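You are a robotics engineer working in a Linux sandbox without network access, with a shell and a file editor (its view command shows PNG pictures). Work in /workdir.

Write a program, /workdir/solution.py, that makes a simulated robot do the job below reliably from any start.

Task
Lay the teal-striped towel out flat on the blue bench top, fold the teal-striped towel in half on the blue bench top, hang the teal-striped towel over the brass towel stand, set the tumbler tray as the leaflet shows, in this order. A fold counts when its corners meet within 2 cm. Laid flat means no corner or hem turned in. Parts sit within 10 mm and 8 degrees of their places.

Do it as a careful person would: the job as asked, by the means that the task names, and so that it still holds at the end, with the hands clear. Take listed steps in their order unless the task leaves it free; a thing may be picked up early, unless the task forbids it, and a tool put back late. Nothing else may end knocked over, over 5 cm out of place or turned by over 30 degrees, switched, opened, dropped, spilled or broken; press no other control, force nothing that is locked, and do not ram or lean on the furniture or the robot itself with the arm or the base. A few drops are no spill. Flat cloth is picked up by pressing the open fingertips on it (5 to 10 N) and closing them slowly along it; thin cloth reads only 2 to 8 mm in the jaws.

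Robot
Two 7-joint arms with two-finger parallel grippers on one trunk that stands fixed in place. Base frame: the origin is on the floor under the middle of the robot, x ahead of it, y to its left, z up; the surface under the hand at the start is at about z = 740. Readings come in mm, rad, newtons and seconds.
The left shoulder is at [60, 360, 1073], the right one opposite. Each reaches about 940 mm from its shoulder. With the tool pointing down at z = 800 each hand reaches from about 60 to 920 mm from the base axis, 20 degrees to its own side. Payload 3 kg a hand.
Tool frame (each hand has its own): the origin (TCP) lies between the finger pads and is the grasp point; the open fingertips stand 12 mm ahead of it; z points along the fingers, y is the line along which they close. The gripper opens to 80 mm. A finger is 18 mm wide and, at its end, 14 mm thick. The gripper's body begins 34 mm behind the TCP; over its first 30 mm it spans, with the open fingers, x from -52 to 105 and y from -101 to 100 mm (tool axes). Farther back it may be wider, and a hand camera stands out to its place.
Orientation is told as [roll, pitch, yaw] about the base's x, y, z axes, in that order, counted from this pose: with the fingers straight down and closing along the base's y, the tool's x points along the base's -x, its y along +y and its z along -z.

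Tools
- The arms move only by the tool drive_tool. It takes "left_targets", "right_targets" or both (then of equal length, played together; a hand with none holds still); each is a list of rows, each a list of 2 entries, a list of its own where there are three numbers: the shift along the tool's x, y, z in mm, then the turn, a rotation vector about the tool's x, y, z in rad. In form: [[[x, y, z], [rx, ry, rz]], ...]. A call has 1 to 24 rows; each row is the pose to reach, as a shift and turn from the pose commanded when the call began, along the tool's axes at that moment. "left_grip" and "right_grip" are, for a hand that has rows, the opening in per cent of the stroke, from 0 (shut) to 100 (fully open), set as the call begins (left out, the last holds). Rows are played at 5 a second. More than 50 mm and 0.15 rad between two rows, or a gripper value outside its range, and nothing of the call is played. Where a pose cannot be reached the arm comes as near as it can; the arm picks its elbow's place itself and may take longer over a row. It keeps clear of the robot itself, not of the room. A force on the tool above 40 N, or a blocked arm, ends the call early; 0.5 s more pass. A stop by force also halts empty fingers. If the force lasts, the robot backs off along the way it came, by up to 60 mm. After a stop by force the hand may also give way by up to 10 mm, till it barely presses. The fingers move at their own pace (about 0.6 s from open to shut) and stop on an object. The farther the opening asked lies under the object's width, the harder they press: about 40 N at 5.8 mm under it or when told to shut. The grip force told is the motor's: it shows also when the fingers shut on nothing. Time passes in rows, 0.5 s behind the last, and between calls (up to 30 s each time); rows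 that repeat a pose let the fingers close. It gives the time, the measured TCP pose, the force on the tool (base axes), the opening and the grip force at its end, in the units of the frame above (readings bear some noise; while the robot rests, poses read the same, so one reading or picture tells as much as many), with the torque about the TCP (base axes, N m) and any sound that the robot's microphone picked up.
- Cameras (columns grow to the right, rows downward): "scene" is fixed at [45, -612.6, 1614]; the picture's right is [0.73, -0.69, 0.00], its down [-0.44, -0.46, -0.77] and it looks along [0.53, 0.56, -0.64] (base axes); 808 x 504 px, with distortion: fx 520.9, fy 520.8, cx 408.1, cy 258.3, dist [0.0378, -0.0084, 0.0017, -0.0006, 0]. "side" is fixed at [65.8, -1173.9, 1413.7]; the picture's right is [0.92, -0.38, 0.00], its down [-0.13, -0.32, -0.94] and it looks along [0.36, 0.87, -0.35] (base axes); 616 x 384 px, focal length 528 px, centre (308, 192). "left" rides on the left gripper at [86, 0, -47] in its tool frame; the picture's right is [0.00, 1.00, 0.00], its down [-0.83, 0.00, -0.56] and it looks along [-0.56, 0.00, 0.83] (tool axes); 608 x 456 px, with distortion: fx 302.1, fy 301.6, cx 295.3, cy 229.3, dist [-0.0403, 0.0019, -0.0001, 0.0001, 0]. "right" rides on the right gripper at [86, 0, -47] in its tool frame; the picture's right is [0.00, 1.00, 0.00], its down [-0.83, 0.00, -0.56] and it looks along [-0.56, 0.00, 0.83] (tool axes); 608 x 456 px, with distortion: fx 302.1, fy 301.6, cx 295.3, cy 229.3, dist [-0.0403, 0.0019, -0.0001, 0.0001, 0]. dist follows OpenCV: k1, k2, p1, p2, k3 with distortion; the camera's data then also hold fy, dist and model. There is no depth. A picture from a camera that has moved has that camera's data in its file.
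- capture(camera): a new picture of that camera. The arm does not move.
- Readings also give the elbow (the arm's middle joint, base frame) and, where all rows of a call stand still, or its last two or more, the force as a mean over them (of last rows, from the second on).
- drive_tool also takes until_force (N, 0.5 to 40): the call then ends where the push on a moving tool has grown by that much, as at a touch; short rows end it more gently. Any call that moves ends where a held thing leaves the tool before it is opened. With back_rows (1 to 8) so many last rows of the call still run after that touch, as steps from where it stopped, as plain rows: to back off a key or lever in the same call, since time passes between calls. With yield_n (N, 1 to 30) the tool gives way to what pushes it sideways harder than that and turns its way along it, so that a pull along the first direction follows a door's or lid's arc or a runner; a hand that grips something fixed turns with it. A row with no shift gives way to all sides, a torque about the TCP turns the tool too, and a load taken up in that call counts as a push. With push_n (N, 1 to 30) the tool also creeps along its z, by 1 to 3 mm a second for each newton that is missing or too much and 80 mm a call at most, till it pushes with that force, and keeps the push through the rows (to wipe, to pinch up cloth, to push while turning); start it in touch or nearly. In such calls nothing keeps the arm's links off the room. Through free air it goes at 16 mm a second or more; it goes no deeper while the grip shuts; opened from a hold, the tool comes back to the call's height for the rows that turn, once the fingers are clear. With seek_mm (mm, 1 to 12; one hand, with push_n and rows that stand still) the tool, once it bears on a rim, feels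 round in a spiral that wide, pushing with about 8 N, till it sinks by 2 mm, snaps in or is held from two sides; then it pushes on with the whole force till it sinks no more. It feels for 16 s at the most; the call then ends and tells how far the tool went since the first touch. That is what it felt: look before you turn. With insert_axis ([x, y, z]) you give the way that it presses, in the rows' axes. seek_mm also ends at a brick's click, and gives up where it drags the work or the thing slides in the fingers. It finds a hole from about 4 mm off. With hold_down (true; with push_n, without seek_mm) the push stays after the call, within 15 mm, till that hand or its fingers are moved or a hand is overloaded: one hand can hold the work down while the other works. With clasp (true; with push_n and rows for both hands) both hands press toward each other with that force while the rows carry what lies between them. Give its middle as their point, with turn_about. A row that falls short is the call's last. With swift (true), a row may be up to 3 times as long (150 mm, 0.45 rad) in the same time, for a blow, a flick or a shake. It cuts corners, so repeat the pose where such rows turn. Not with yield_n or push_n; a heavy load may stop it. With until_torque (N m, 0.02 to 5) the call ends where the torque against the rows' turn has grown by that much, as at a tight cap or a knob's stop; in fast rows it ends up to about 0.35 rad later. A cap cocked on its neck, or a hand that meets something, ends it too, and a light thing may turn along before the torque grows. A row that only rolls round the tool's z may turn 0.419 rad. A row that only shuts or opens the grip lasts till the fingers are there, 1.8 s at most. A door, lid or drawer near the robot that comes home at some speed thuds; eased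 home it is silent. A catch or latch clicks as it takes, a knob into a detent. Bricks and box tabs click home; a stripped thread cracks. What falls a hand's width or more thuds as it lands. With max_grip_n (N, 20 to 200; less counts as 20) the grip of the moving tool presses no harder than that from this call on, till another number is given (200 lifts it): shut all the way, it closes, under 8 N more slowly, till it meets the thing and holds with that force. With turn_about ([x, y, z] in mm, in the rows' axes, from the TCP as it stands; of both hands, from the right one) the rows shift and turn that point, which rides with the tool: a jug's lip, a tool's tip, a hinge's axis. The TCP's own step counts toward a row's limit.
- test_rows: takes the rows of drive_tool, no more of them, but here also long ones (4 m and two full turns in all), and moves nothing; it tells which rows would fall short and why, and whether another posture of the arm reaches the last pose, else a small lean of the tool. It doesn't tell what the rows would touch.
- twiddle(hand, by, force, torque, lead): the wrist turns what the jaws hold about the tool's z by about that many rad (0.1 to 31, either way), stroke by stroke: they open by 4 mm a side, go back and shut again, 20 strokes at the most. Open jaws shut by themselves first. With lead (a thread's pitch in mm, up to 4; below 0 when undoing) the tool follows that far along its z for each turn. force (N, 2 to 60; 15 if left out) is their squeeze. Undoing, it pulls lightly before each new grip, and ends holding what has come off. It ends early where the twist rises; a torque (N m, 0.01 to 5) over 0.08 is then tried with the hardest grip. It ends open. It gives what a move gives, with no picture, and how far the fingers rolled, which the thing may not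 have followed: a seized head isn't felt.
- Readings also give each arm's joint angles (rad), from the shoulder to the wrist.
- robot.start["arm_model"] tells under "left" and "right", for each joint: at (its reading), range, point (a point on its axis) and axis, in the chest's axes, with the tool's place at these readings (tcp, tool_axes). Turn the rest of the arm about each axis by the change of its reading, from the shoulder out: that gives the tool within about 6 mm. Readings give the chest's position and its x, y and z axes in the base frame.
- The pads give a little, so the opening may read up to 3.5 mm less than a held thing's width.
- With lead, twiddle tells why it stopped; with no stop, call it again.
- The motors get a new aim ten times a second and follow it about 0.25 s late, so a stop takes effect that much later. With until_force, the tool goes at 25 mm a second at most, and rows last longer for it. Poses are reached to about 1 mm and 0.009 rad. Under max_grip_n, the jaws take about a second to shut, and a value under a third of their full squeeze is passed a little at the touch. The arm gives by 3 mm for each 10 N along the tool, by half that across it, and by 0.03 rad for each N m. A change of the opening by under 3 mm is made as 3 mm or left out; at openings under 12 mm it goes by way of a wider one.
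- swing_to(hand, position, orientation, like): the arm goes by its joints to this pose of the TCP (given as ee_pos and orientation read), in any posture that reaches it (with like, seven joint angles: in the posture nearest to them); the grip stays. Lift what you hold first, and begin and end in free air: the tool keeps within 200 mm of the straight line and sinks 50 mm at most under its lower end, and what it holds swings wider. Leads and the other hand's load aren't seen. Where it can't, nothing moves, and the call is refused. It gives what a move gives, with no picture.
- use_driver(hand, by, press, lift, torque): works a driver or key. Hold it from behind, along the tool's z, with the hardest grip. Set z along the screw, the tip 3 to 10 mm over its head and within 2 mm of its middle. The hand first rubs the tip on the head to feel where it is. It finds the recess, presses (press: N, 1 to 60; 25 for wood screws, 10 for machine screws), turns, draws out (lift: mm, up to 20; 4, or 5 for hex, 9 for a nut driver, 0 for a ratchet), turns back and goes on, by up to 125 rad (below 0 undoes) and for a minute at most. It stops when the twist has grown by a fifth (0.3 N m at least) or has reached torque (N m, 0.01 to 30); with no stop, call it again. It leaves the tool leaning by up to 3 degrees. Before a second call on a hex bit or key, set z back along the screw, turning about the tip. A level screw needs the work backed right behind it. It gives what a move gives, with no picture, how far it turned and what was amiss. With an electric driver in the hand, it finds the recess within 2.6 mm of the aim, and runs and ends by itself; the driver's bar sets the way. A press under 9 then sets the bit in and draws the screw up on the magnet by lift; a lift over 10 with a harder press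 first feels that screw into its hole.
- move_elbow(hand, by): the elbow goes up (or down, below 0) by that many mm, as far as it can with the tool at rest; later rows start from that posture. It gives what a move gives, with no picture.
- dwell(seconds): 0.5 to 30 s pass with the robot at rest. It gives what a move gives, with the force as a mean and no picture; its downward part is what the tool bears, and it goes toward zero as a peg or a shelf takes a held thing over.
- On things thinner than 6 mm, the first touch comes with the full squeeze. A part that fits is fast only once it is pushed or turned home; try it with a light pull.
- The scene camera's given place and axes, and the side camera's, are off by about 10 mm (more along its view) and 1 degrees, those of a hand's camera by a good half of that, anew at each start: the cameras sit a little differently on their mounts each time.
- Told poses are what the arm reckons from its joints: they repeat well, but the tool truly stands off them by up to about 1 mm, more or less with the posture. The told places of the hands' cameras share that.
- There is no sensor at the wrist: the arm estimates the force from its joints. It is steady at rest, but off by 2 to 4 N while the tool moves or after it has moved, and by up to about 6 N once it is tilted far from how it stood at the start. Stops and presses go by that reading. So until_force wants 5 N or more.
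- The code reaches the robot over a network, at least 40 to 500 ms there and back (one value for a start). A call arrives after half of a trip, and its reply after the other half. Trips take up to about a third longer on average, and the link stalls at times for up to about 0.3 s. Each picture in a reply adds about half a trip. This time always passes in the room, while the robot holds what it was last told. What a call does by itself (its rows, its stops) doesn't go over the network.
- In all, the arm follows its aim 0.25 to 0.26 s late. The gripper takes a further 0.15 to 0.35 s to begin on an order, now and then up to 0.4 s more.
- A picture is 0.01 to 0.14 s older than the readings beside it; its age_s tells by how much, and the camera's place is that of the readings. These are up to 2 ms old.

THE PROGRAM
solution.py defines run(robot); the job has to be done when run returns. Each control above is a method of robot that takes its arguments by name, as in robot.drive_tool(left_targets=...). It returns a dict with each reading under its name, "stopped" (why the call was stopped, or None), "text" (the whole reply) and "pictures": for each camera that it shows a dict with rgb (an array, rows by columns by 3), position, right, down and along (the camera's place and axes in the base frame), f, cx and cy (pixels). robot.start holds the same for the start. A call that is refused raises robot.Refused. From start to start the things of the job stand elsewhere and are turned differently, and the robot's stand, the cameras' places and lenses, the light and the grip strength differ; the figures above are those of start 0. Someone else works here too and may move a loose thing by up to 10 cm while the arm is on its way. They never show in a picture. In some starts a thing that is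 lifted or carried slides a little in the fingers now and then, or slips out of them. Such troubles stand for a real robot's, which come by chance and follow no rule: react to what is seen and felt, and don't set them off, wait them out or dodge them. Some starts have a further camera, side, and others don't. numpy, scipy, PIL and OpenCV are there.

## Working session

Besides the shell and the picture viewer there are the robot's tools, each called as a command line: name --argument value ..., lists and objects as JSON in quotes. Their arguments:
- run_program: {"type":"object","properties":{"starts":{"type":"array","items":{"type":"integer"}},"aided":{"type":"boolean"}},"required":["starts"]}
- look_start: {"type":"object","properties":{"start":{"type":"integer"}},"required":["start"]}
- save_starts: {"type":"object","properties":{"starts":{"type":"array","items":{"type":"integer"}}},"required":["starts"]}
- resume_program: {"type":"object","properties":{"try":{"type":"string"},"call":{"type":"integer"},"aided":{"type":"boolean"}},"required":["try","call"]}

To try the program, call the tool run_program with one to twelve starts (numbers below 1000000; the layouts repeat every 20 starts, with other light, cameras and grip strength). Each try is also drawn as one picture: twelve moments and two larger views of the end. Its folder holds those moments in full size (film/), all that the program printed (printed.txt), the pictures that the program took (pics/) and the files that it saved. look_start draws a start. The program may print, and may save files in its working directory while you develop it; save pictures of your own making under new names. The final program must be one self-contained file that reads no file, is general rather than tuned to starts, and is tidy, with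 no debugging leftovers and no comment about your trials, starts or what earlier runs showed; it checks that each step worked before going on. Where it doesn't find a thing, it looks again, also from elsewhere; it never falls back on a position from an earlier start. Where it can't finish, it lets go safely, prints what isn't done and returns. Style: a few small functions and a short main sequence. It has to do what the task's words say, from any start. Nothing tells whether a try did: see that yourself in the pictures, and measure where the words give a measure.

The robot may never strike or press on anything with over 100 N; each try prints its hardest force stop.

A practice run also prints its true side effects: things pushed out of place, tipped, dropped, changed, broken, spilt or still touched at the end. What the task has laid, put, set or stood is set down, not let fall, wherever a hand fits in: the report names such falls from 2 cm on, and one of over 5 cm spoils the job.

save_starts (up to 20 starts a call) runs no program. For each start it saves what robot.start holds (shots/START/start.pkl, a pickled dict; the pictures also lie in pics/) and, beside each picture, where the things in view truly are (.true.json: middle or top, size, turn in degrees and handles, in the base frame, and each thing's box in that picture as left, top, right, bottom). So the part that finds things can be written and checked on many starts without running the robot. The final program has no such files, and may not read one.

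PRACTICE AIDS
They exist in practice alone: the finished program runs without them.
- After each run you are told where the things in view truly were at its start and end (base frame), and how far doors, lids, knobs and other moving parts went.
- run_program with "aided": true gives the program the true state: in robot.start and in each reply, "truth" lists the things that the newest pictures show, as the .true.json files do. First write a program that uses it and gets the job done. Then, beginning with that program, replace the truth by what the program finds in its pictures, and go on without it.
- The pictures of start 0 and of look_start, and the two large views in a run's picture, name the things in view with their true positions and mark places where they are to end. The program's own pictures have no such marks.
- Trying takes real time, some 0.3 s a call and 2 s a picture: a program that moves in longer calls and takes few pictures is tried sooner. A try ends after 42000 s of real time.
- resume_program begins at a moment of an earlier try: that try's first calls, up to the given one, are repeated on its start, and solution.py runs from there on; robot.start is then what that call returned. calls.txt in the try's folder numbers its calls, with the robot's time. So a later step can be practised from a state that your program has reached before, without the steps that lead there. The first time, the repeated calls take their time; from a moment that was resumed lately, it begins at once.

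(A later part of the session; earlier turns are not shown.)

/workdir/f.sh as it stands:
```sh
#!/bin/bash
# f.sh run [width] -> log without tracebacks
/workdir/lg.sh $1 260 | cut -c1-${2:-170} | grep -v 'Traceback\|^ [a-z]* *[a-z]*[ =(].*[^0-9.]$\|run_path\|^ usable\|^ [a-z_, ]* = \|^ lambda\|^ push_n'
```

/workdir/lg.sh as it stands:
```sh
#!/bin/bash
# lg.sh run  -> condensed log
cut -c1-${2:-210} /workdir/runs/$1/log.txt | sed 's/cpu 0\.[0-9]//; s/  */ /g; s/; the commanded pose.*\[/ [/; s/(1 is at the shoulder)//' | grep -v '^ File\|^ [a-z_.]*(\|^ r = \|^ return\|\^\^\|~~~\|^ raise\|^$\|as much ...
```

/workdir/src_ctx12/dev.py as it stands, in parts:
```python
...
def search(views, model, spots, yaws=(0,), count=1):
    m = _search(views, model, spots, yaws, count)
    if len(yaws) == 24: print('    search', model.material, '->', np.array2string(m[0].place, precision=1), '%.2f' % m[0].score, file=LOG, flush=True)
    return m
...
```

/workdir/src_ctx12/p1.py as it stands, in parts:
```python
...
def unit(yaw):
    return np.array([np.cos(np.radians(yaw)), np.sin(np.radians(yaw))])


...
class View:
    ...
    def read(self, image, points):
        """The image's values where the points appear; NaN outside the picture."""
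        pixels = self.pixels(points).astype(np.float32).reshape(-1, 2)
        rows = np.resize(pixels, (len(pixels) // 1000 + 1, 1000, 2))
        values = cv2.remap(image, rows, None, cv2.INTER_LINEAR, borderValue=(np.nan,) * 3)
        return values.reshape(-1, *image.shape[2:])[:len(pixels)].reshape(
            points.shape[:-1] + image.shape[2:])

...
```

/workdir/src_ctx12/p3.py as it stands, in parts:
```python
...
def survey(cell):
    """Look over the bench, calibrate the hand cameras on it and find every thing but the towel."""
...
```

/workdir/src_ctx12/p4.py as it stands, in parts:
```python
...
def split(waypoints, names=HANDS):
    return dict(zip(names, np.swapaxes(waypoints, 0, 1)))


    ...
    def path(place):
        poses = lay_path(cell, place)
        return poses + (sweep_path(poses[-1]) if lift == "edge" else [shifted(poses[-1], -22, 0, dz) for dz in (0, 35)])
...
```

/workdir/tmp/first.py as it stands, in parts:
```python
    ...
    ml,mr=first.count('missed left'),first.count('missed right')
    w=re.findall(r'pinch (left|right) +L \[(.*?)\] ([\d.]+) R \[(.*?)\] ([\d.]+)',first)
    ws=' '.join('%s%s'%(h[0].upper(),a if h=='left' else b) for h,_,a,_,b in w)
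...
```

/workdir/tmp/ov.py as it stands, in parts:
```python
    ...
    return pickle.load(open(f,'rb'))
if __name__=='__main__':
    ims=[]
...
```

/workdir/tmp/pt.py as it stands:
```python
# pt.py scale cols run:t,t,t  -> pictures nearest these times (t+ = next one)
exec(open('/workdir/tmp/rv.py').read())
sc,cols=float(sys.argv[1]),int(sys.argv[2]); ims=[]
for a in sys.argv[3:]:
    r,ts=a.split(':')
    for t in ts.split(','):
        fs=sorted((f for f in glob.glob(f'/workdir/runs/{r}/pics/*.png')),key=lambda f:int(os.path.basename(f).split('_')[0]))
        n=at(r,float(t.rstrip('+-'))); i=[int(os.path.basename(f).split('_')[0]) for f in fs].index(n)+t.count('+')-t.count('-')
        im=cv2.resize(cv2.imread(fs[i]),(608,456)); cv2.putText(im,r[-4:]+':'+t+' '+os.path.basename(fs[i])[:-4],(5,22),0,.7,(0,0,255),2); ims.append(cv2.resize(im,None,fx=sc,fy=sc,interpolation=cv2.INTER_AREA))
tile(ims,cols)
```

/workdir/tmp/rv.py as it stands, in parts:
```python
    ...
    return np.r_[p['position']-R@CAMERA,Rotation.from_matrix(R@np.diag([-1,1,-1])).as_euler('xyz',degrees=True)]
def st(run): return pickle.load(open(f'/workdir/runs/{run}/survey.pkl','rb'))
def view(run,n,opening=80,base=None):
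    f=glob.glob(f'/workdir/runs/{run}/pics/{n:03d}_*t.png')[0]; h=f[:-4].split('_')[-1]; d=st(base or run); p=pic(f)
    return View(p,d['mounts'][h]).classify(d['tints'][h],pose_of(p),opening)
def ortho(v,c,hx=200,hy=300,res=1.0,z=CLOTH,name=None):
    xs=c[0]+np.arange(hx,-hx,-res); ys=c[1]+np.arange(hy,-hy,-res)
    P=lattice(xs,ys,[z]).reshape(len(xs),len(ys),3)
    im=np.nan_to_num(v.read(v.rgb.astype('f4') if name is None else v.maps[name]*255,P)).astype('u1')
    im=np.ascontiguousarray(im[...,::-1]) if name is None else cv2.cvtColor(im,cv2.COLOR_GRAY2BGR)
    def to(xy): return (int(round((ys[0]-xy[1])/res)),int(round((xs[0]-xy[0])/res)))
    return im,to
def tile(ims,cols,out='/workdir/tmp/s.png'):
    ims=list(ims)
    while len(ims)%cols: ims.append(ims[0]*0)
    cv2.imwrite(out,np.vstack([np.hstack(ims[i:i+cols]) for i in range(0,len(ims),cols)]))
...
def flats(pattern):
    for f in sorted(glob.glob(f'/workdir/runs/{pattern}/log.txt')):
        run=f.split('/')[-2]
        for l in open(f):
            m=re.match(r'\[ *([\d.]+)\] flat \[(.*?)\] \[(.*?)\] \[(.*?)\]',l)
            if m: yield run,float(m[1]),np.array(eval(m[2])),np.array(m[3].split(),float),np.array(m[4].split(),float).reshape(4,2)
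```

```bash
cd /workdir && ./f.sh 096_start1009 150 | grep -v "posture\| edge -\?1 \|locate\|lay_down\|plan_flat.*xx" | head -120; cat tmp/t23.py
```

```text
variant 1009 [-7.0, 1.0, -2.0]
[ 9.6] CHECKPOINT survey
[ 19.6] flat [0.64, 0.9, 0.82, 0.5] [298. 254. 228. 298.] [344. 195. 374. -18. 538. 212. 371. -15.]
[ 19.6] plan_flat corners [436. 170. 0.] L [ 336. 150. 1134. 0. 9. -0.] 0.0 R [ 419. -449. 1120. -0. 0. 32.] 80.0 
[ 34.5] pinch left L [ 342. 188. 759. 0. -0. -109.] 5.2 R [ 420. -449. 1120. -0. 0. 32.] 80.0 
[ 50.6] pinch right L [374. 315. 828. -0. 0. -90.] 4.9 R [372. -13. 756. -0. 0. 87.] 4.6 
[ 50.6] take_near_edge L [374. 315. 828. -0. 0. -90.] 4.9 R [372. -13. 756. -0. 0. 87.] 4.6 
[ 65.3] spread L [331. 387. 773. 0. 45. -90.] 4.9 R [336. -49. 772. -0. 0. 90.] 4.6 
[ 75.8] flat [0.53, 0.97, 0.86, 0.85] [97. 11. 97. 46.] [370. 414. 305. -19. 530. 426. 561. -9.]
[ 75.8] plan_flat edge [436. 170. 0.] L [ 393. 168. 1133. 0. 9. 0.] 0.0 R [ 418. -450. 1122. -0. -0. 32.] 79.5 
[ 90.5] pinch left L [ 525. 408. 758. 0. 30. -103.] 4.1 R [ 418. -450. 1122. -0. -0. 32.] 79.5 
[107.4] slide right L [ 525. 408. 758. 0. 30. -103.] 4.1 R [481. 86. 832. 0. 42. 130.] 0.0 
[125.7] missed right [548. 12. 758. -0. 30. 112.] [556. -2. 92.] 0.0
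[140.5] pinch right L [ 525. 408. 758. 0. 30. -103.] 4.1 R [553. 13. 760. 1. 30. 127.] 3.8 
[142.8] SETBACK an arm did not reach its pose flat_step>lay_anew>spread>carry>move
[162.5] put_down L [328. 298. 806. -0. 0. -90.] 44.1 R [327. 0. 807. 0. 0. 90.] 43.5 
[181.4] flat [0.51, 0.93, 0.56, 0.91] [222. 149. 222. 149.] [386. 355. 319. -47. 419. 368. 427. -65.]
[181.4] plan_flat edge [436. 170. 0.] L [ 383. 151. 1137. -0. 16. 0.] 0.0 R [ 422. -449. 1120. 0. -0. 33.] 79.5 
 [192.4] stop/sound: stopped in row 9 (left hand): the arm was blocked []
[192.4] SETBACK stopped in row 9 (left hand): the arm was blocked; the commanded pose is now the measured one flat_step>lay_anew>pinch_loose>pinch>clo
[205.0] flat [0.63, 0.92, 0.71, 0.9] [136. 146. 136. 146.] [325. 302. 322. -47. 428. 368. 433. -66.]
[205.0] plan_flat diagonal [466. 135. 0.] L [ 288. 149. 1126. 0. 2. 0.] 0.0 R [ 420. -450. 1120. 0. -0. 33.] 79.5 
[229.5] pinch right L [ 420. 450. 1120. -0. 0. -32.] 80.0 R [315. -38. 758. -0. -0. 50.] 7.5 
[229.5] take_any_end right L [ 420. 450. 1120. -0. 0. -32.] 80.0 R [315. -38. 758. -0. -0. 50.] 7.5 
[246.1] trail right L [ 420. 450. 1120. 0. 0. -32.] 80.0 R [380. -11. 840. -0. 0. 90.] 7.2 
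[263.4] pinch left L [ 353. 253. 759. 0. 0. -143.] 5.5 R [380. -11. 840. -0. 0. 90.] 7.2 
[269.5] put_down L [ 353. 253. 759. 0. 0. -143.] 5.5 R [358. -12. 806. 0. 0. 90.] 44.1 
[287.4] trail left L [381. 311. 841. 0. 0. -90.] 4.3 R [ 418. -452. 1118. 1. -0. 32.] 80.0 
[304.4] pinch right L [381. 311. 840. 0. 0. -90.] 4.3 R [358. 135. 757. -0. -1. 96.] 4.6 
[312.8] SETBACK the hands hold too short a piece of the towel flat_step>lay_anew>spread
[330.0] put_down L [327. 301. 807. 0. 0. -90.] 44.4 R [332. -2. 808. -0. 0. 90.] 44.4 
[349.4] flat [0.46, 0.43, 0.45, 0.88] [379. 393. 393. 379.] [327. 27. 348. -37. 457. 4. 423. -62.]
[349.4] plan_flat diagonal [466. 135. 0.] L [ 337. 150. 1134. 0. 9. 1.] 0.0 R [ 420. -450. 1119. -0. 0. 32.] 80.0 
[365.6] missed right [423. -66. 756. 1. -0. -25.] [423. -67. 155.] 0.0
[383.7] pinch right L [ 419. 450. 1119. -0. 0. -32.] 79.5 R [422. -72. 754. 3. 0. -32.] 7.5 
[383.7] take_any_end right L [ 419. 450. 1119. -0. 0. -32.] 79.5 R [422. -72. 754. 3. 0. -32.] 7.5 
[401.0] trail right L [ 420. 450. 1121. 0. -0. -33.] 79.5 R [381. -11. 840. 0. 0. 90.] 6.1 
[419.8] pinch left L [421. 280. 756. -0. -0. -91.] 7.2 R [380. -11. 840. 0. 0. 90.] 6.1 
[425.9] put_down L [421. 280. 756. -0. -0. -91.] 7.0 R [357. -11. 807. 0. 0. 90.] 44.1 
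[443.5] trail left L [381. 310. 839. -0. 0. -90.] 6.4 R [ 419. -449. 1121. -0. 0. 32.] 80.0 
[461.5] pinch right L [381. 310. 840. 0. 0. -90.] 6.4 R [318. 57. 756. 0. -1. 14.] 5.8 
[479.0] spread L [363. 354. 773. 0. 24. -90.] 6.4 R [363. -83. 772. 0. -0. 90.] 5.5 
[489.0] flat [0.66, 0.63, 0.89, 0.85] [ 82. 84. 133. 133.] [363. 371. 363. -97. 523. 299. 589. -2.]
[489.0] plan_flat edge [436. 170. 0.] L [ 423. 134. 1133. 0. 9. 0.] 0.0 R [ 418. -449. 1121. -0. -0. 32.] 79.5 
[502.3] pinch left L [ 521. 294. 757. 0. 0. -109.] 3.8 R [ 418. -449. 1121. -0. -0. 32.] 79.5 
[518.0] slide right L [ 521. 295. 757. 0. 0. -109.] 3.8 R [529. 76. 853. 0. 0. 0.] 0.0 
[535.0] pinch right L [ 521. 295. 757. 0. 0. -109.] 3.8 R [558. 42. 758. 0. 20. 153.] 4.1 
[552.1] spread L [332. 389. 773. -0. 45. -91.] 3.5 R [334. -50. 771. -0. 0. 90.] 3.8 
[565.9] flat [0.82, 0.4, 0.87, 0.91] [105. 255. 196. 255.] [291. 417. 504. 45. 429. 351. 507. 44.]
[565.9] plan_flat edge [436. 170. 0.] L [ 392. 170. 1134. -0. 9. 0.] 0.0 R [ 422. -450. 1119. -0. -0. 33.] 80.0 
[582.7] pinch left L [300. 393. 762. 0. 30. -48.] 8.7 R [ 422. -450. 1119. -0. -0. 33.] 80.0 
[596.3] pinch right L [300. 392. 762. 0. 30. -48.] 4.3 R [502. 53. 757. -0. 10. 108.] 9.0 
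 [603.0] stop/sound: stopped in row 6 (right hand): the held thing left the tool []
[603.0] SETBACK stopped in row 6 (right hand): the held thing left the tool; the commanded pose is now the measured one flat_step>lay_anew>spread>carr
[622.0] trail left L [380. 310. 839. 0. -0. -90.] 4.1 R [ 420. -450. 1120. -0. 0. 32.] 80.0 
[628.3] put_down L [359. 310. 818. 0. -1. -90.] 44.1 R [ 420. -449. 1120. 0. 0. 32.] 80.0 
[639.8] flat [0.66, 0.75, 0.83, 0.47] [402. 318. 332. 402.] [433. 181. 303. 40. 431. 182. 352. 109.]
[639.8] plan_flat diagonal [466. 135. 0.] L [ 386. 150. 1137. 0. 16. 0.] 0.0 R [ 420. -450. 1120. 0. -0. 32.] 80.0 
[654.9] pinch left L [440. 176. 756. 0. -0. -19.] 2.9 R [ 420. -450. 1120. 0. -0. 32.] 80.0 
[654.9] take_any_end left L [440. 176. 756. 0. -0. -19.] 2.9 R [ 420. -450. 1120. 0. -0. 32.] 80.0 
[670.5] trail left L [380. 310. 840. -0. 0. -90.] 2.6 R [ 420. -450. 1120. 0. -0. 32.] 80.0 
[687.4] pinch right L [380. 310. 840. -0. 0. -90.] 2.6 R [310. 76. 757. -0. -0. 72.] 8.1 
[693.7] put_down L [357. 310. 814. -0. 0. -90.] 44.1 R [311. 76. 757. -0. -0. 72.] 7.8 
[710.9] trail right L [ 422. 450. 1120. 0. 0. -32.] 80.0 R [380. -10. 840. -0. 0. 90.] 7.5 
[727.8] pinch left L [ 378. 222. 756. 0. -0. -101.] 6.4 R [380. -10. 840. -0. 0. 90.] 7.5 
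[744.0] spread L [364. 353. 772. 0. 24. -90.] 2.0 R [363. -85. 772. -0. 0. 90.] 7.0 
[753.6] flat [0.85, 0.42, 0.89, 0.89] [ 94. 241. 241. 215.] [382. 366. 526. -23. 585. 239. 566. -8.]
[753.6] plan_flat edge [436. 170. 0.] L [ 471. 135. 1137. 0. 16. 0.] 0.0 R [ 420. -451. 1119. -0. 0. 32.] 80.0 
[766.1] pinch left L [587. 236. 756. -0. -1. -25.] 5.5 R [ 420. -451. 1119. 0. 0. 32.] 80.0 
[797.0] pinch right L [586. 236. 756. -0. -1. -25.] 5.2 R [362. -76. 761. -0. 0. 79.] 7.5 
[803.0] SETBACK the hands hold too short a piece of the towel flat_step>lay_anew>spread
[819.6] put_down L [328. 304. 807. 0. 0. -90.] 44.1 R [328. -4. 808. 0. 1. 90.] 44.1 
[826.0] SETBACK the hands hold too short a piece of the towel towel_steps>persist
[842.4] flat [0.9, 0.39, 0.88, 0.4] [348. 364. 364. 347.] [330. 370. 343. 279. 462. 364. 458. 268.]
[842.4] plan_flat edge [436. 170. 0.] L [ 336. 150. 1134. 0. 9. 0.] 0.0 R [ 420. -450. 1121. -0. -0. 33.] 80.0 
[857.9] pinch left L [458. 346. 759. 0. 0. -90.] 3.2 R [ 420. -450. 1121. -0. -0. 33.] 80.0 
[870.1] pinch right L [458. 346. 760. 0. 0. -90.] 3.2 R [348. -20. 752. -0. 0. 110.] 9.3 
[884.1] spread L [333. 389. 771. 0. 45. -90.] 2.9 R [334. -50. 773. -0. -0. 90.] 8.7 
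[898.6] flat [0.86, 0.89, 0.92, 0.89] [208. 22. 208. 72.] [281. 413. 271. -54. 327. 432. 505. 36.]
[898.6] plan_flat diagonal [466. 135. 0.] L [ 392. 170. 1135. -0. 9. 0.] 0.0 R [ 419. -449. 1121. -0. -0. 32.] 79.5 
[917.6] pinch right L [ 420. 450. 1120. 0. 0. -32.] 79.8 R [269. -57. 756. 0. -0. 31.] 2.3 
[917.6] take_any_end right L [ 420. 450. 1120. 0. 0. -32.] 79.8 R [269. -57. 756. 0. -0. 31.] 2.3 
[934.4] trail right L [ 420. 450. 1120. 0. 0. -32.] 79.8 R [381. -11. 840. -0. -0. 90.] 2.3 
[950.8] pinch left L [331. 282. 757. 0. 10. -81.] 7.2 R [381. -11. 840. -0. -0. 90.] 2.3 
[956.9] put_down L [330. 282. 758. 0. 10. -81.] 6.7 R [359. -11. 808. 0. -1. 90.] 44.4 
[974.8] trail left L [380. 310. 840. 0. 0. -90.] 3.8 R [ 419. -449. 1121. 0. 0. 32.] 80.0 
[991.4] pinch right L [380. 310. 841. -0. 0. -90.] 3.8 R [391. -6. 759. -0. 10. 117.] 2.9 
[1006.3] spread L [364. 355. 771. 1. 25. -89.] 3.8 R [364. -85. 770. -1. 0. 90.] 2.9 
[1022.4] flat [0.43, 0.57, 0.82, 0.87] [199. 116. 199. 169.] [412. 315. 418. -98. 467. 294. 586. 22.]
[1022.4] plan_flat edge [436. 170. 0.] L [ 423. 135. 1134. 0. 9. 0.] 0.0 R [ 423. -450. 1120. 0. 0. 33.] 80.0 
[1038.4] pinch left L [466. 283. 759. 0. 0. -98.] 5.2 R [ 422. -450. 1120. 0. 0. 33.] 80.0 
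[1052.6] pinch right L [466. 283. 759. 0. 0. -98.] 4.9 R [573. 30. 758. -0. 20. 146.] 2.6 
[1069.2] spread L [332. 389. 773. 0. 45. -90.] 4.9 R [333. -48. 771. -0. -0. 90.] 2.6 
[1083.0] flat [0.84, 0.85, 0.69, 0.92] [249. 56. 249. 59.] [275. 424. 276. -33. 267. 421. 518. 44.]
[1083.0] plan_flat edge [436. 170. 0.] L [ 393. 170. 1134. -0. 9. 0.] 0.0 R [ 422. -448. 1122. -0. 0. 33.] 79.5 
[1099.8] slide left L [341. 307. 832. 0. 42. -90.] 0.0 R [ 422. -448. 1122. 0. 0. 33.] 79.5 
[1116.4] missed left [348. 403. 759. -0. 30. -77.] [347. 418. 303.] 0.0
[1128.6] pinch left L [352. 408. 759. -2. 30. -76.] 2.9 R [ 421. -448. 1122. -0. 0. 33.] 79.5 
[1141.5] pinch right L [352. 408. 759. -2. 30. -76.] 2.6 R [514. 50. 757. 0. 10. 111.] 3.8 
[1155.4] spread L [333. 386. 772. 1. 45. -89.] 2.6 R [334. -48. 774. -0. -0. 90.] 3.5 
[1170.0] flat [0.85, 0.94, 0.88, 0.85] [12. 12. 5. 7.] [287. 387. 292. -41. 540. 399. 550. -42.]
[1170.0] blunt [0. 3. 3. 3.]
[1181.5] slide right L [ 391. 170. 1135. -0. 9. 0.] 0.0 R [292. -60. 853. 0. 0. 65.] 0.0 
[1181.5] smooth right L [ 391. 170. 1135. -0. 9. 0.] 0.0 R [292. -60. 853. 0. 0. 65.] 0.0 
[1186.1] flat [0.91, 0.95, 0.86, 0.86] [6. 4. 3. 6.] [287. 388. 296. -53. 542. 396. 550. -42.]
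[1186.1] blunt [1. 3. 2. 6.]
[1197.7] slide left L [428. 356. 844. 0. 30. -65.] 69.6 R [ 420. -450. 1121. -0. 0. 33.] 80.0 
[1202.5] flat [0.92, 0.95, 0.85, 0.86] [2. 5. 1. 5.] [275. 400. 298. -43. 531. 415. 550. -28.]
[1202.5] blunt [0. 3. 2. 5.]
[1202.5] CHECKPOINT flat
[1206.2] hem_shift [-26. 100.] L [ 391. 26. 1086. 0. 9. 0.] 0.0 R [ 420. -450. 1120. 0. 0. 32.] 80.0 
[1219.0] slide left L [392. 176. 853. -0. 0. -65.] 70.2 R [ 420. -450. 1120. 0. 0. 32.] 80.0 
[1223.2] hem_shift L [ 364. 126. 1086. 0. 9. 0.] 0.0 R [ 420. -450. 1120. -0. 0. 33.] 80.0 
[1233.4] pinch left L [278. 71. 757. 0. 0. 1.] 4.1 R [ 420. -450. 1120. -0. 0. 33.] 80.0 
[1252.2] pinch right L [284. 91. 800. -18. 0. 1.] 4.1 R [515. 65. 757. -0. 10. 178.] 5.8 
[1252.2] plan_fold [320. 185. 0.] L [284. 91. 800. -18. 0. 1.] 4.1 R [515. 65. 757. -0. 10. 178.] 5.8 
[1269.3] lower [320. 185. 0.] [328. 197. -2.] [2. 2.] 254.0
[1285.6] fold error [ -5. 6. -12. -2.] [328. 197. -2.]
[1285.6] CHECKPOINT fold
[1300.9] pinch left L [500. 321. 760. 0. 0. -94.] 12.5 R [ 420. -450. 1120. 0. -0. 32.] 79.8 
exec(open('/workdir/tmp/rv.py').read())
ims=[]
for run,t,fits,short,spots in flats(sys.argv[1]):
    if float(sys.argv[2])<t<float(sys.argv[3]):
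        v=view(run,at(run,t),0); d=st(run); c=[d['front']+170,d['places']['stand'][1]-290]
        im,to=ortho(v,c,200,300,1.6)
        cv2.putText(im,'%s %d'%(run[-3:],t),(3,14),0,.5,(0,255,255),1); ims.append(im)
print(len(ims)); tile(ims,4)
```

```bash
cd /workdir && python3 tmp/t23.py 096_start1009 0 1180
```

```text
14
```

View /workdir/tmp/s.png

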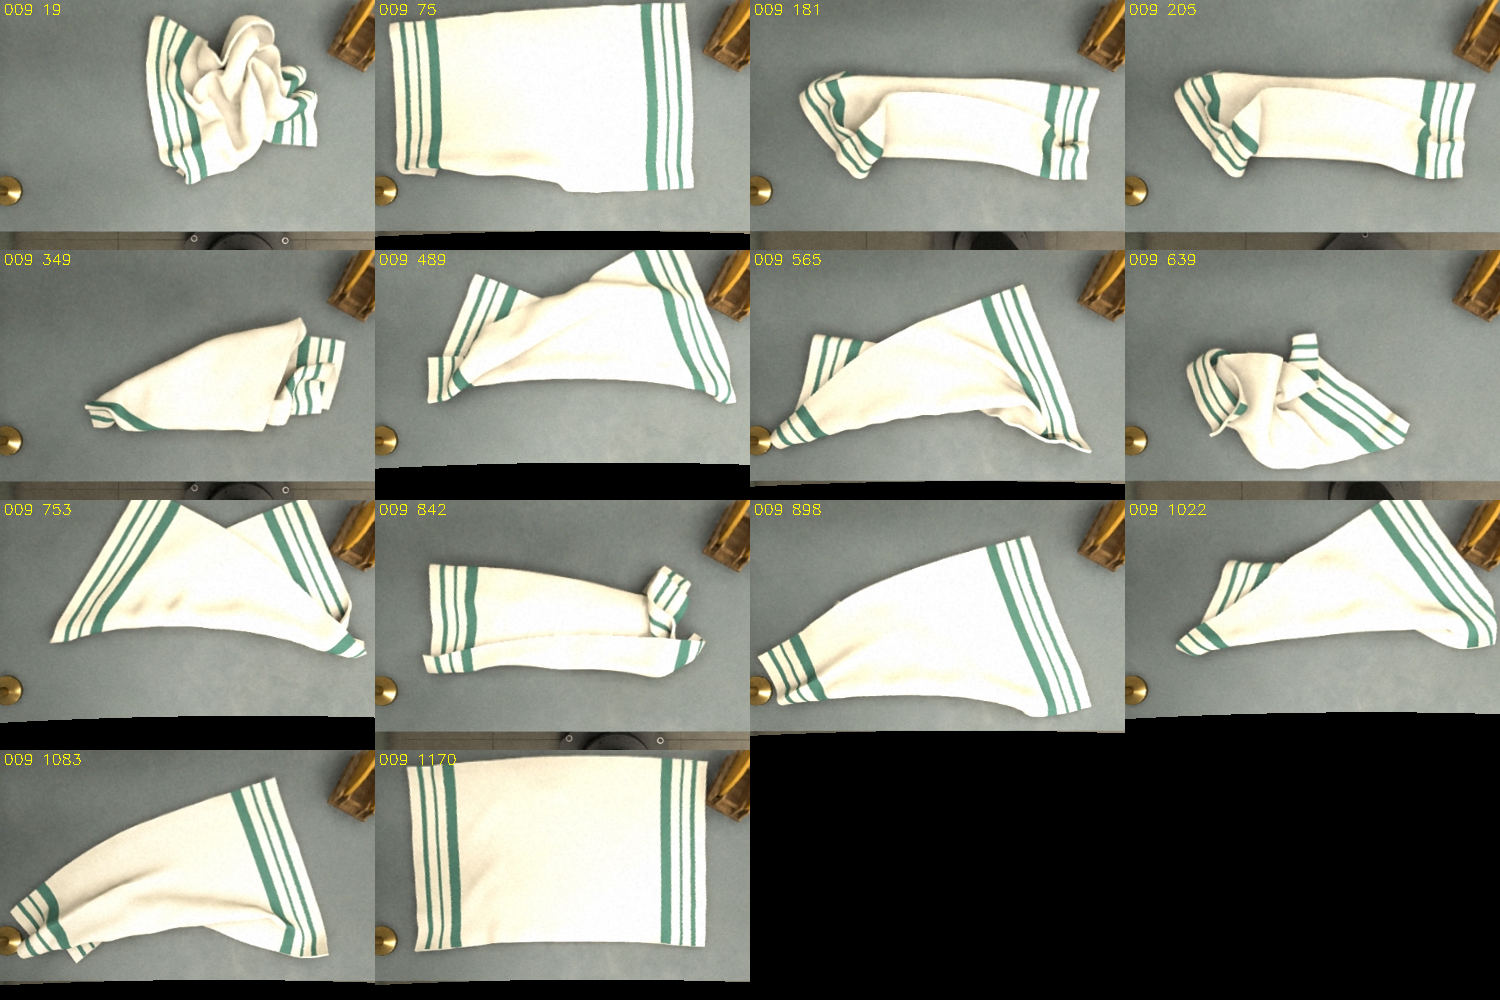

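```bash
cd /workdir && cat > tmp/edges.py <<'EOF'
exec(open('/workdir/tmp/rv.py').read())
def arr(s): return np.array(s.replace('-',' -').split(),float)
def events(pattern='*'):
    out=[]
    for f in sorted(glob.glob(f'/workdir/runs/{pattern}/log.txt')):
        run=f.split('/')[-2]
        if int(run[:3])<48 or not os.path.exists(f'/workdir/runs/{run}/survey.pkl'): continue
        parts=re.split(r'(?=\[ *[\d.]+\] flat \[)',open(f).read())[1:]; prev=None
        for p,nx in zip(parts,parts[1:]+['']):
            k=re.search(r'plan_flat (\w+)',p); t=float(re.match(r'\[ *([\d.]+)',p)[1])
            if not k: continue
            g={h:(arr(a if h=='left' else b),float(wa if h=='left' else wb)) for h,a,wa,b,wb in re.findall(r'pinch (left|right) +L \[(.*?)\] ([\d.]+) R \[(.*?)\] ([\d.]+)',p)}
            sb=re.search(r'SETBACK (.{0,70})',p); m=re.match(r'\[ *([\d.]+)\] flat \[(.*?)\] \[(.*?)\]',nx)
            ok=bool(m) and 'plan_flat' not in nx.split('CHECKPOINT')[0]
            out.append(dict(run=run,t=t,kind=k[1],prev=prev,g=g,sb=sb and sb[1],t2=m and float(m[1]),short=m and arr(m[3]).max(),ok=ok)); prev=k[1]+('!' if sb else '')
    return out
if __name__=='__main__':
    for e in events():
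        if e['kind']=='edge':
            g=e['g']; print(e['run'],e['t'],e['prev'],'OK ' if e['ok'] else '-- ',e['short'],len(g)==2 and 'd %.0f w %.1f %.1f'%(np.linalg.norm((g['left'][0]-g['right'][0])[:2]),g['left'][1],g['right'][1]),e['sb'])
EOF
python3 tmp/edges.py
```

```text
049_start207 260.8 first OK  28.0 d 413 w 4.0 3.6 None
049_start211 158.1 first OK  8.0 d 364 w 7.5 3.4 None
049_start211 486.1 diagonal --  174.0 d 359 w 4.1 4.1 None
049_start211 559.8 edge --  165.0 d 384 w 4.8 4.1 None
049_start211 728.4 diagonal --  328.0 False there is no room to pinch the towel flat_step>pinch>go>choose
049_start211 736.4 edge! --  329.0 False there is no room to pinch the towel flat_step>pinch>go>choose
049_start211 990.8 diagonal --  116.0 d 288 w 4.4 4.8 None
049_start211 1043.4 edge --  None False the fingers did not catch the towel flat_step>pinch
049_start216 294.1 diagonal OK  14.0 d 417 w 4.7 4.7 None
049_start217 248.1 diagonal --  369.0 d 371 w 4.3 8.4 the hands hold too short a piece of the towel flat_step>spread
049_start217 302.5 edge! OK  65.0 d 322 w 6.2 4.3 None
049_start218 71.8 first --  12.0 d 423 w 3.3 3.0 stopped in row 3 (right hand): the held thing left the tool; the comma
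049_start218 119.3 edge! OK  11.0 d 414 w 7.6 4.3 None
049_start218 431.1 diagonal --  353.0 False stopped in row 1 (right hand): the force on the tool passed its limit 
049_start218 475.3 edge! --  354.0 False stopped in row 1 (right hand): the force on the tool passed its limit 
049_start218 1023.4 diagonal --  253.0 d 418 w 4.6 6.3 None
049_start218 1453.5 diagonal --  503.0 d 400 w 4.6 6.9 stopped in row 3 (right hand): the held thing left the tool; the comma
049_start218 1637.3 diagonal --  251.0 d 399 w 3.6 5.3 None
049_start218 1806.0 diagonal OK  34.0 d 420 w 5.9 8.2 None
049_start218 1877.7 edge --  24.0 d 412 w 9.6 4.3 None
049_start218 2664.0 diagonal --  362.0 False stopped in row 1 (right hand): the force on the tool passed its limit 
049_start218 2706.3 edge! --  298.0 False stopped in row 1 (right hand): the force on the tool passed its limit 
049_start218 3311.7 diagonal --  234.0 d 424 w 6.3 4.0 None
049_start218 3366.2 edge --  364.0 d 405 w 4.3 5.3 None
049_start218 3529.5 diagonal --  293.0 False there is no room to pinch the towel flat_step>pinch>go>choose
049_start218 3539.3 edge! --  210.0 False there is no room to pinch the towel flat_step>pinch>go>choose
049_start219 88.8 first! --  120.0 d 269 w 7.8 7.3 None
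049_start219 149.6 edge OK  8.0 d 410 w 3.9 8.3 None
049_start219 439.1 diagonal OK  10.0 d 408 w 4.5 3.0 None
054_start301 358.4 diagonal OK  23.0 d 382 w 8.2 4.4 None
054_start305 139.3 first OK  6.0 d 375 w 4.0 4.0 an arm did not reach its pose flat_step>sweep_off>move
054_start329 362.1 first OK  51.0 False there is no room to pinch the towel flat_step>pinch>go>choose
054_start329 443.4 edge! --  None False there is no room to pinch the towel flat_step>pinch>go>choose
060_start405 21.3 None --  197.0 d 247 w 3.9 6.2 None
060_start405 87.5 edge --  108.0 d 302 w 3.9 3.9 None
060_start405 261.2 diagonal --  239.0 d 251 w 3.2 3.9 an arm did not reach its pose flat_step>spread>carry>move
060_start405 327.8 edge! OK  12.0 d 398 w 5.1 3.9 None
060_start406 93.2 first OK  66.0 d 407 w 4.2 8.1 stopped in row 3 (right hand): the held thing left the tool; the comma
060_start409 75.9 first --  84.0 d 379 w 3.7 4.2 None
060_start409 146.4 edge OK  84.0 False there is no room to pinch the towel flat_step>pinch>go>choose
060_start409 241.5 diagonal! --  138.0 d 267 w 3.8 6.5 None
060_start409 296.9 edge --  137.0 False there is no room to pinch the towel flat_step>pinch>go>choose
060_start409 454.1 diagonal --  251.0 False there is no room to pinch the towel flat_step>pinch>go>choose
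060_start409 504.7 edge! --  251.0 False there is no room to pinch the towel flat_step>pinch>go>choose
060_start409 646.4 diagonal --  250.0 False there is no room to pinch the towel flat_step>pinch>go>choose
060_start409 673.6 edge! --  274.0 False there is no room to pinch the towel flat_step>pinch>go>choose
060_start409 1155.5 diagonal OK  15.0 d 392 w 3.8 4.6 None
060_start411 283.4 diagonal --  403.0 d 391 w 6.9 3.7 an arm did not reach its pose flat_step>spread>carry>move
060_start411 358.0 edge! --  390.0 False the fingers did not catch the towel flat_step>pinch
060_start411 546.5 diagonal OK  26.0 d 397 w 6.9 7.6 None
060_start411 842.9 diagonal OK  11.0 d 374 w 4.8 12.0 None
060_start412 94.4 first! --  234.0 False the fingers did not catch the towel flat_step>pinch
060_start412 160.7 edge! --  107.0 d 301 w 6.1 6.5 None
060_start412 332.0 diagonal OK  17.0 d 381 w 6.5 5.8 None
061_start509 102.8 corners --  245.0 d 348 w 3.6 2.7 stopped in row 5 (right hand): the held thing left the tool; the comma
061_start509 230.9 edge! OK  81.0 d 363 w 7.2 4.2 None
061_start509 439.9 diagonal OK  4.0 d 373 w 6.9 3.6 None
068_start603 298.4 diagonal OK  16.0 d 416 w 8.6 4.0 None
068_start609 112.1 corners --  67.0 d 405 w 6.1 4.3 None
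068_start609 170.2 edge --  71.0 False the fingers did not catch the towel flat_step>lay_anew>pinch_loose>pin
068_start609 372.1 diagonal OK  23.0 d 365 w 7.9 3.6 None
081_start701 208.3 corners --  290.0 d 406 w 2.6 4.8 stopped in row 6 (right hand): the held thing left the tool; the comma
081_start701 440.7 diagonal --  127.0 d 405 w 4.2 8.0 None
081_start701 500.4 edge --  128.0 False the fingers did not catch the towel flat_step>lay_anew>pinch_loose>pin
081_start701 719.0 diagonal! --  350.0 d 366 w 8.6 9.0 None
081_start701 781.0 edge --  351.0 False the fingers did not catch the towel flat_step>lay_anew>pinch_loose>pin
081_start701 948.8 diagonal --  253.0 d 307 w 4.2 3.8 None
081_start701 1006.4 edge --  367.0 d 325 w 4.2 2.9 the hands hold too short a piece of the towel flat_step>lay_anew>sprea
081_start708 222.0 diagonal OK  36.0 d 411 w 4.6 7.1 stopped in row 2 (left hand): the arm was blocked (arm near the robot'
081_start711 211.5 diagonal OK  21.0 d 414 w 6.1 7.6 None
096_start1001 533.0 diagonal OK  12.0 d 301 w 5.7 3.5 None
096_start1008 124.0 corners! --  236.0 d 332 w 5.9 7.4 None
096_start1008 181.9 edge --  235.0 d 351 w 5.5 7.4 stopped in row 3 (right hand): the held thing left the tool; the comma
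096_start1008 376.2 diagonal! --  222.0 d 368 w 8.2 2.7 None
096_start1008 432.0 edge --  251.0 d 329 w 10.5 3.5 the hands hold too short a piece of the towel flat_step>lay_anew>sprea
096_start1008 597.4 diagonal --  125.0 d 415 w 5.5 7.8 None
096_start1008 652.4 edge OK  13.0 d 415 w 3.5 4.3 None
096_start1009 75.8 corners --  222.0 d 396 w 4.1 3.8 an arm did not reach its pose flat_step>lay_anew>spread>carry>move
096_start1009 181.4 edge! --  146.0 False stopped in row 9 (left hand): the arm was blocked; the commanded pose 
096_start1009 489.0 diagonal --  255.0 d 255 w 3.8 4.1 None
096_start1009 565.9 edge --  402.0 d 395 w 8.7 9.0 stopped in row 6 (right hand): the held thing left the tool; the comma
096_start1009 753.6 diagonal --  364.0 d 385 w 5.5 7.5 the hands hold too short a piece of the towel flat_step>lay_anew>sprea
096_start1009 842.4 edge! --  208.0 d 382 w 3.2 9.3 None
096_start1009 1022.4 diagonal --  249.0 d 275 w 5.2 2.6 None
096_start1009 1083.0 edge OK  12.0 d 393 w 2.9 3.8 None
096_start1011 225.4 diagonal OK  12.0 d 398 w 11.8 10.8 None
096_start1011 746.6 diagonal OK  22.0 d 409 w 7.9 8.8 None
```

```bash
cd /workdir && cat > tmp/e2.py <<'EOF'
__name__='x'; exec(open('/workdir/tmp/edges.py').read())
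def top(run,t,res=2.4):
    v=view(run,at(run,t),0); d=st(run); c=[d['front']+190,d['places']['stand'][1]-290]
    return ortho(v,c,220,300,res)
ims=[]
for e in events():
    if e['kind']=='edge' and len(e['g'])==2 and e['t2'] and eval(sys.argv[1]):
        try: a,to=top(e['run'],e['t']); b,_=top(e['run'],e['t2'])
        except Exception as x: print(e['run'],x); continue
        for h,(p,w) in e['g'].items():
            cv2.line(a,to(p[:2]-20*unit(p[5]+90)),to(p[:2]+20*unit(p[5]+90)),(0,0,255),2); cv2.putText(a,'%.0f'%w,to(p[:2]+[-45,10]),0,.45,(255,0,0),1)
        cv2.putText(a,'%s %d'%(e['run'][-4:],e['t']),(3,12),0,.45,(0,255,255),1); cv2.putText(b,('OK ' if e['ok'] else '')+(e['sb'] or '')[:34],(3,12),0,.42,(0,255,255),1)
        ims.append(np.hstack([a,b,a[:,:6]*0]))
print(len(ims)); tile(ims,3)
EOF
python3 tmp/e2.py "int(e['run'][:3])>=60 and not e['ok'] and (not e['sb'] or 'short' in e['sb'])"
```

```text
060_start405 ('060_start405', 95, 0)
060_start405 ('060_start405', 95, 0)
060_start409 ('060_start409', 153, 0)
060_start409 ('060_start409', 153, 0)
060_start412 ('060_start412', 98, 0)
13
```

View /workdir/tmp/s.png

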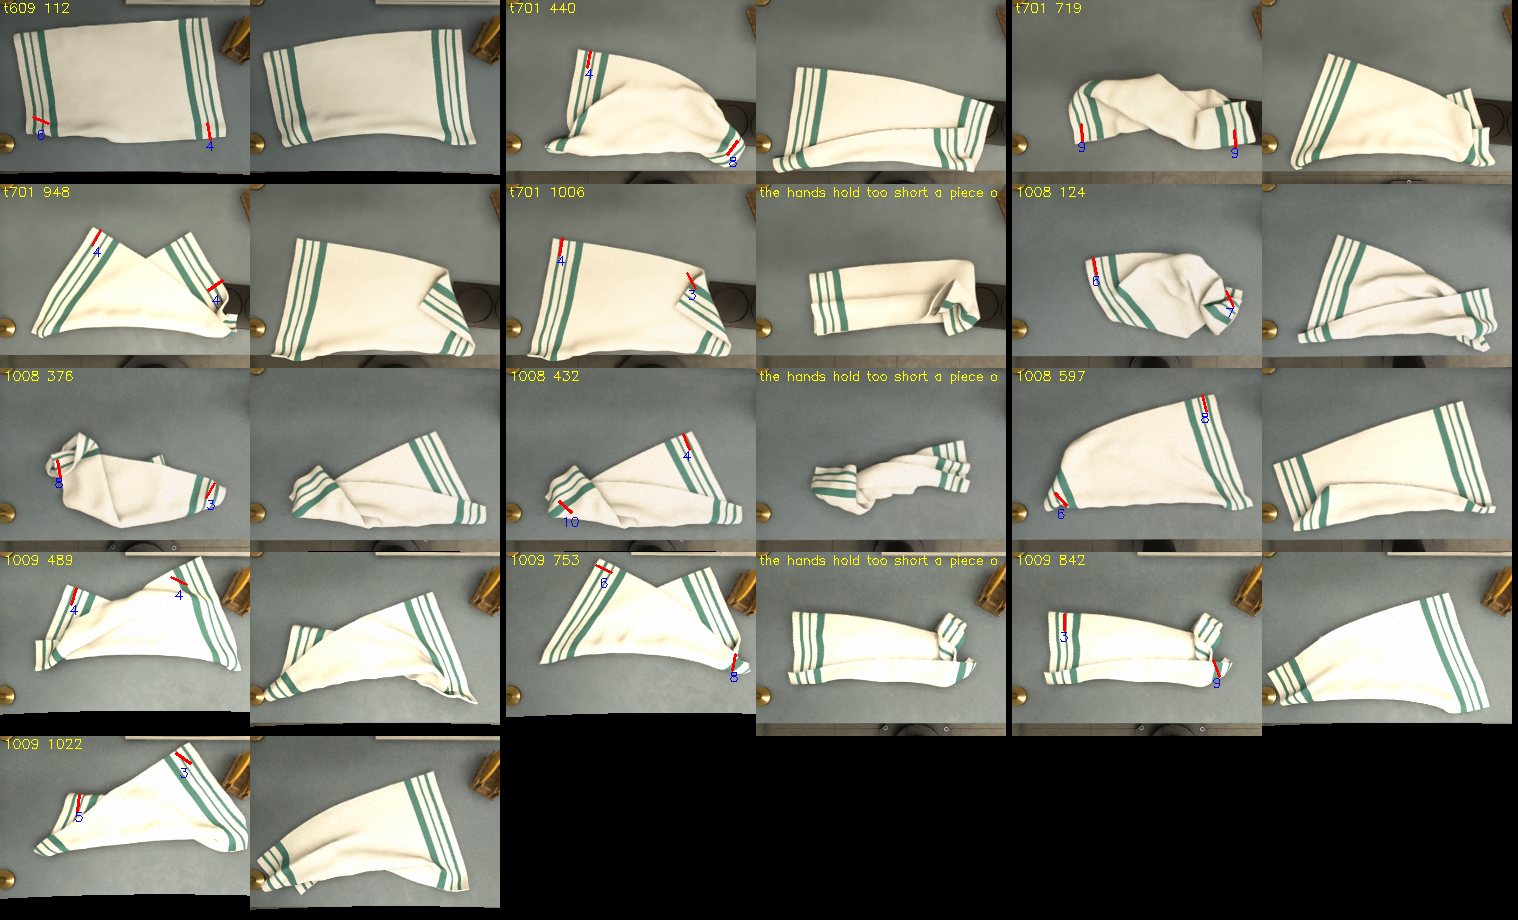

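```bash
cd /workdir && ./f.sh 096_start1009 150 | grep -v "posture" | awk '/753.6\] flat/{p=1} /803.0/{p=0} p'; echo; ./f.sh 096_start1009 250 | awk '/\[ 90.5\] pinch/{p=1} /205.0\] flat/{p=0} p' | grep -v "locate\| edge -\?1"; python3 tmp/pt.py 0.66 3 096_start1009:753.6,772,776,789,143,192.5
```

```text
[753.6] flat [0.85, 0.42, 0.89, 0.89] [ 94. 241. 241. 215.] [382. 366. 526. -23. 585. 239. 566. -8.]
 locate teal [410. -65. 94.] 120 -> [536.7 -21.2 102.6] 0.37
 locate striped [410. -65. 94.] 120 -> [352.1 -88. 58.5] 1.00
[753.6] edge 1 [383. 364. -86.] 0.51 0.37 1.00 0.33 1199 650
 locate teal [ 431. -161. 70.] 120 -> [472.5 -49.3 102.3] 0.39
 locate striped [ 431. -161. 70.] 120 -> [352.1 -87.7 58.6] 1.00
[753.6] edge 1 [ 578. 243. -110.] 0.40 0.39 1.00 0.97 1199 650
 locate teal [405. 390. 292.] 120 -> [383.2 360. 260.7] 0.39
 locate striped [405. 390. 292.] 120 -> [376.3 373.2 334.3] 0.97
[753.6] edge 1 [567. -8. 112.] 0.92 0.39 0.97 0.94 650 1199
 locate teal [283. 331. 303.] 120 -> [378.9 364.2 267.6] 0.37
 locate striped [283. 331. 303.] 120 -> [378.8 372. 334.6] 0.97
[753.6] edge 1 [518. -29. 123.] 0.38 0.37 0.97 0.94 650 1199
 locate teal [ 389. -143. 63.] 120 -> [495.9 -39.3 108.8] 0.33
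 locate striped [ 389. -143. 63.] 120 -> [352. -87.8 58.6] 1.00
[753.6] edge -1 [ 586. 239. -117.] 0.92 0.33 1.00 0.96 1199 650
 locate teal [371. -66. 89.] 120 -> [519.8 -28.5 125. ] 0.38
 locate striped [371. -66. 89.] 120 -> [352.3 -87.9 58.8] 1.00
[753.6] edge -1 [378. 364. -91.] 0.38 0.38 1.00 0.29 1199 650
 locate teal [381. 371. 282.] 120 -> [382.5 363.8 274.5] 0.51
 locate striped [381. 371. 282.] 120 -> [377.4 373.2 333. ] 0.97
[753.6] edge -1 [472. -49. 102.] 0.39 0.51 0.97 0.96 650 1199
 locate teal [429. 394. 283.] 120 -> [382.6 363.9 273.7] 0.51
 locate striped [429. 394. 283.] 120 -> [379. 372. 334.4] 0.97
[753.6] edge -1 [527. -25. 103.] 0.37 0.51 0.97 0.95 650 1199
[753.6] plan_flat edge [436. 170. 0.] L [ 471. 135. 1137. 0. 16. 0.] 0.0 R [ 420. -451. 1119. -0. 0. 32.] 80.0 
 locate striped [ 586. 239. -117.] 30 -> [ 585.4 236. -115. ] 1.00
[766.1] pinch left L [587. 236. 756. -0. -1. -25.] 5.5 R [ 420. -451. 1119. 0. 0. 32.] 80.0 
 locate striped [352. -88. 59.] 30 -> [368.9 -86.5 67.3] 0.94
 locate striped [369. -87. 67.] 30 -> [359.3 -79. 46.3] 0.95
 locate striped [359. -79. 46.] 30 -> [372.5 -76. 62.2] 0.90
 locate striped [372. -76. 62.] 30 -> [356.9 -80.4 70.3] 0.97
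 locate striped [357. -80. 70.] 30 -> [364.6 -86.3 88.2] 0.93
 locate striped [365. -86. 88.] 30 -> [361. -77. 79.8] 0.94
[797.0] pinch right L [586. 236. 756. -0. -1. -25.] 5.2 R [362. -76. 761. -0. 0. 79.] 7.5 

[ 90.5] pinch left L [ 525. 408. 758. 0. 30. -103.] 4.1 R [ 418. -450. 1122. -0. -0. 32.] 79.5 
[107.4] slide right L [ 525. 408. 758. 0. 30. -103.] 4.1 R [481. 86. 832. 0. 42. 130.] 0.0 
[125.7] missed right [548. 12. 758. -0. 30. 112.] [556. -2. 92.] 0.0
[140.5] pinch right L [ 525. 408. 758. 0. 30. -103.] 4.1 R [553. 13. 760. 1. 30. 127.] 3.8 
[142.8] SETBACK an arm did not reach its pose flat_step>lay_anew>spread>carry>move
 [162.5] posture driv left [328. 298. 806.] [ -0. 0. -90.] off -184 [2.0, 0.5, -1.4, 2.9, 1.4, 0.5, -2.3]
[162.5] put_down L [328. 298. 806. -0. 0. -90.] 44.1 R [327. 0. 807. 0. 0. 90.] 43.5 
[162.5] lay_down L [328. 298. 806. -0. 0. -90.] 44.1 R [327. 0. 807. 0. 0. 90.] 43.5 
 [164.2] posture driv left [328. 299. 807.] [ -0. 0. -90.] off -184 [2.0, 0.5, -1.4, 3.0, 1.4, 0.5, -2.3]
 [165.8] posture driv left [329. 299. 887.] [ -0. 0. -90.] off -209 [2.5, 0.8, -2.0, 3.0, 1.1, 0.9, -2.0]
 [176.6] posture driv left [ 383. 150. 1137.] [-0. 16. 0.] off -256 [2.2, 1.1, -2.1, 2.2, 0.8, 1.9, -0.2]
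[181.4] flat [0.51, 0.93, 0.56, 0.91] [222. 149. 222. 149.] [386. 355. 319. -47. 419. 368. 427. -65.]
[181.4] plan_flat edge [436. 170. 0.] L [ 383. 151. 1137. -0. 16. 0.] 0.0 R [ 422. -449. 1120. 0. -0. 33.] 79.5 
 [192.4] stop/sound: stopped in row 9 (left hand): the arm was blocked []
[192.4] SETBACK stopped in row 9 (left hand): the arm was blocked; the commanded pose is now the measured one flat_step>lay_anew>pinch_loose>pinch>close_on>touch_down>move
[195.9] lay_down L [ 410. 361. 773. 0. 10. -127.] 44.1 R [ 422. -449. 1120. 0. -0. 33.] 79.5 
 [205.0] posture driv left [ 288. 149. 1126.] [0. 2. 0.] off -152 [0.1, -0.9, 0.5, 2.6, 0.4, 1.4, 0.4]
```

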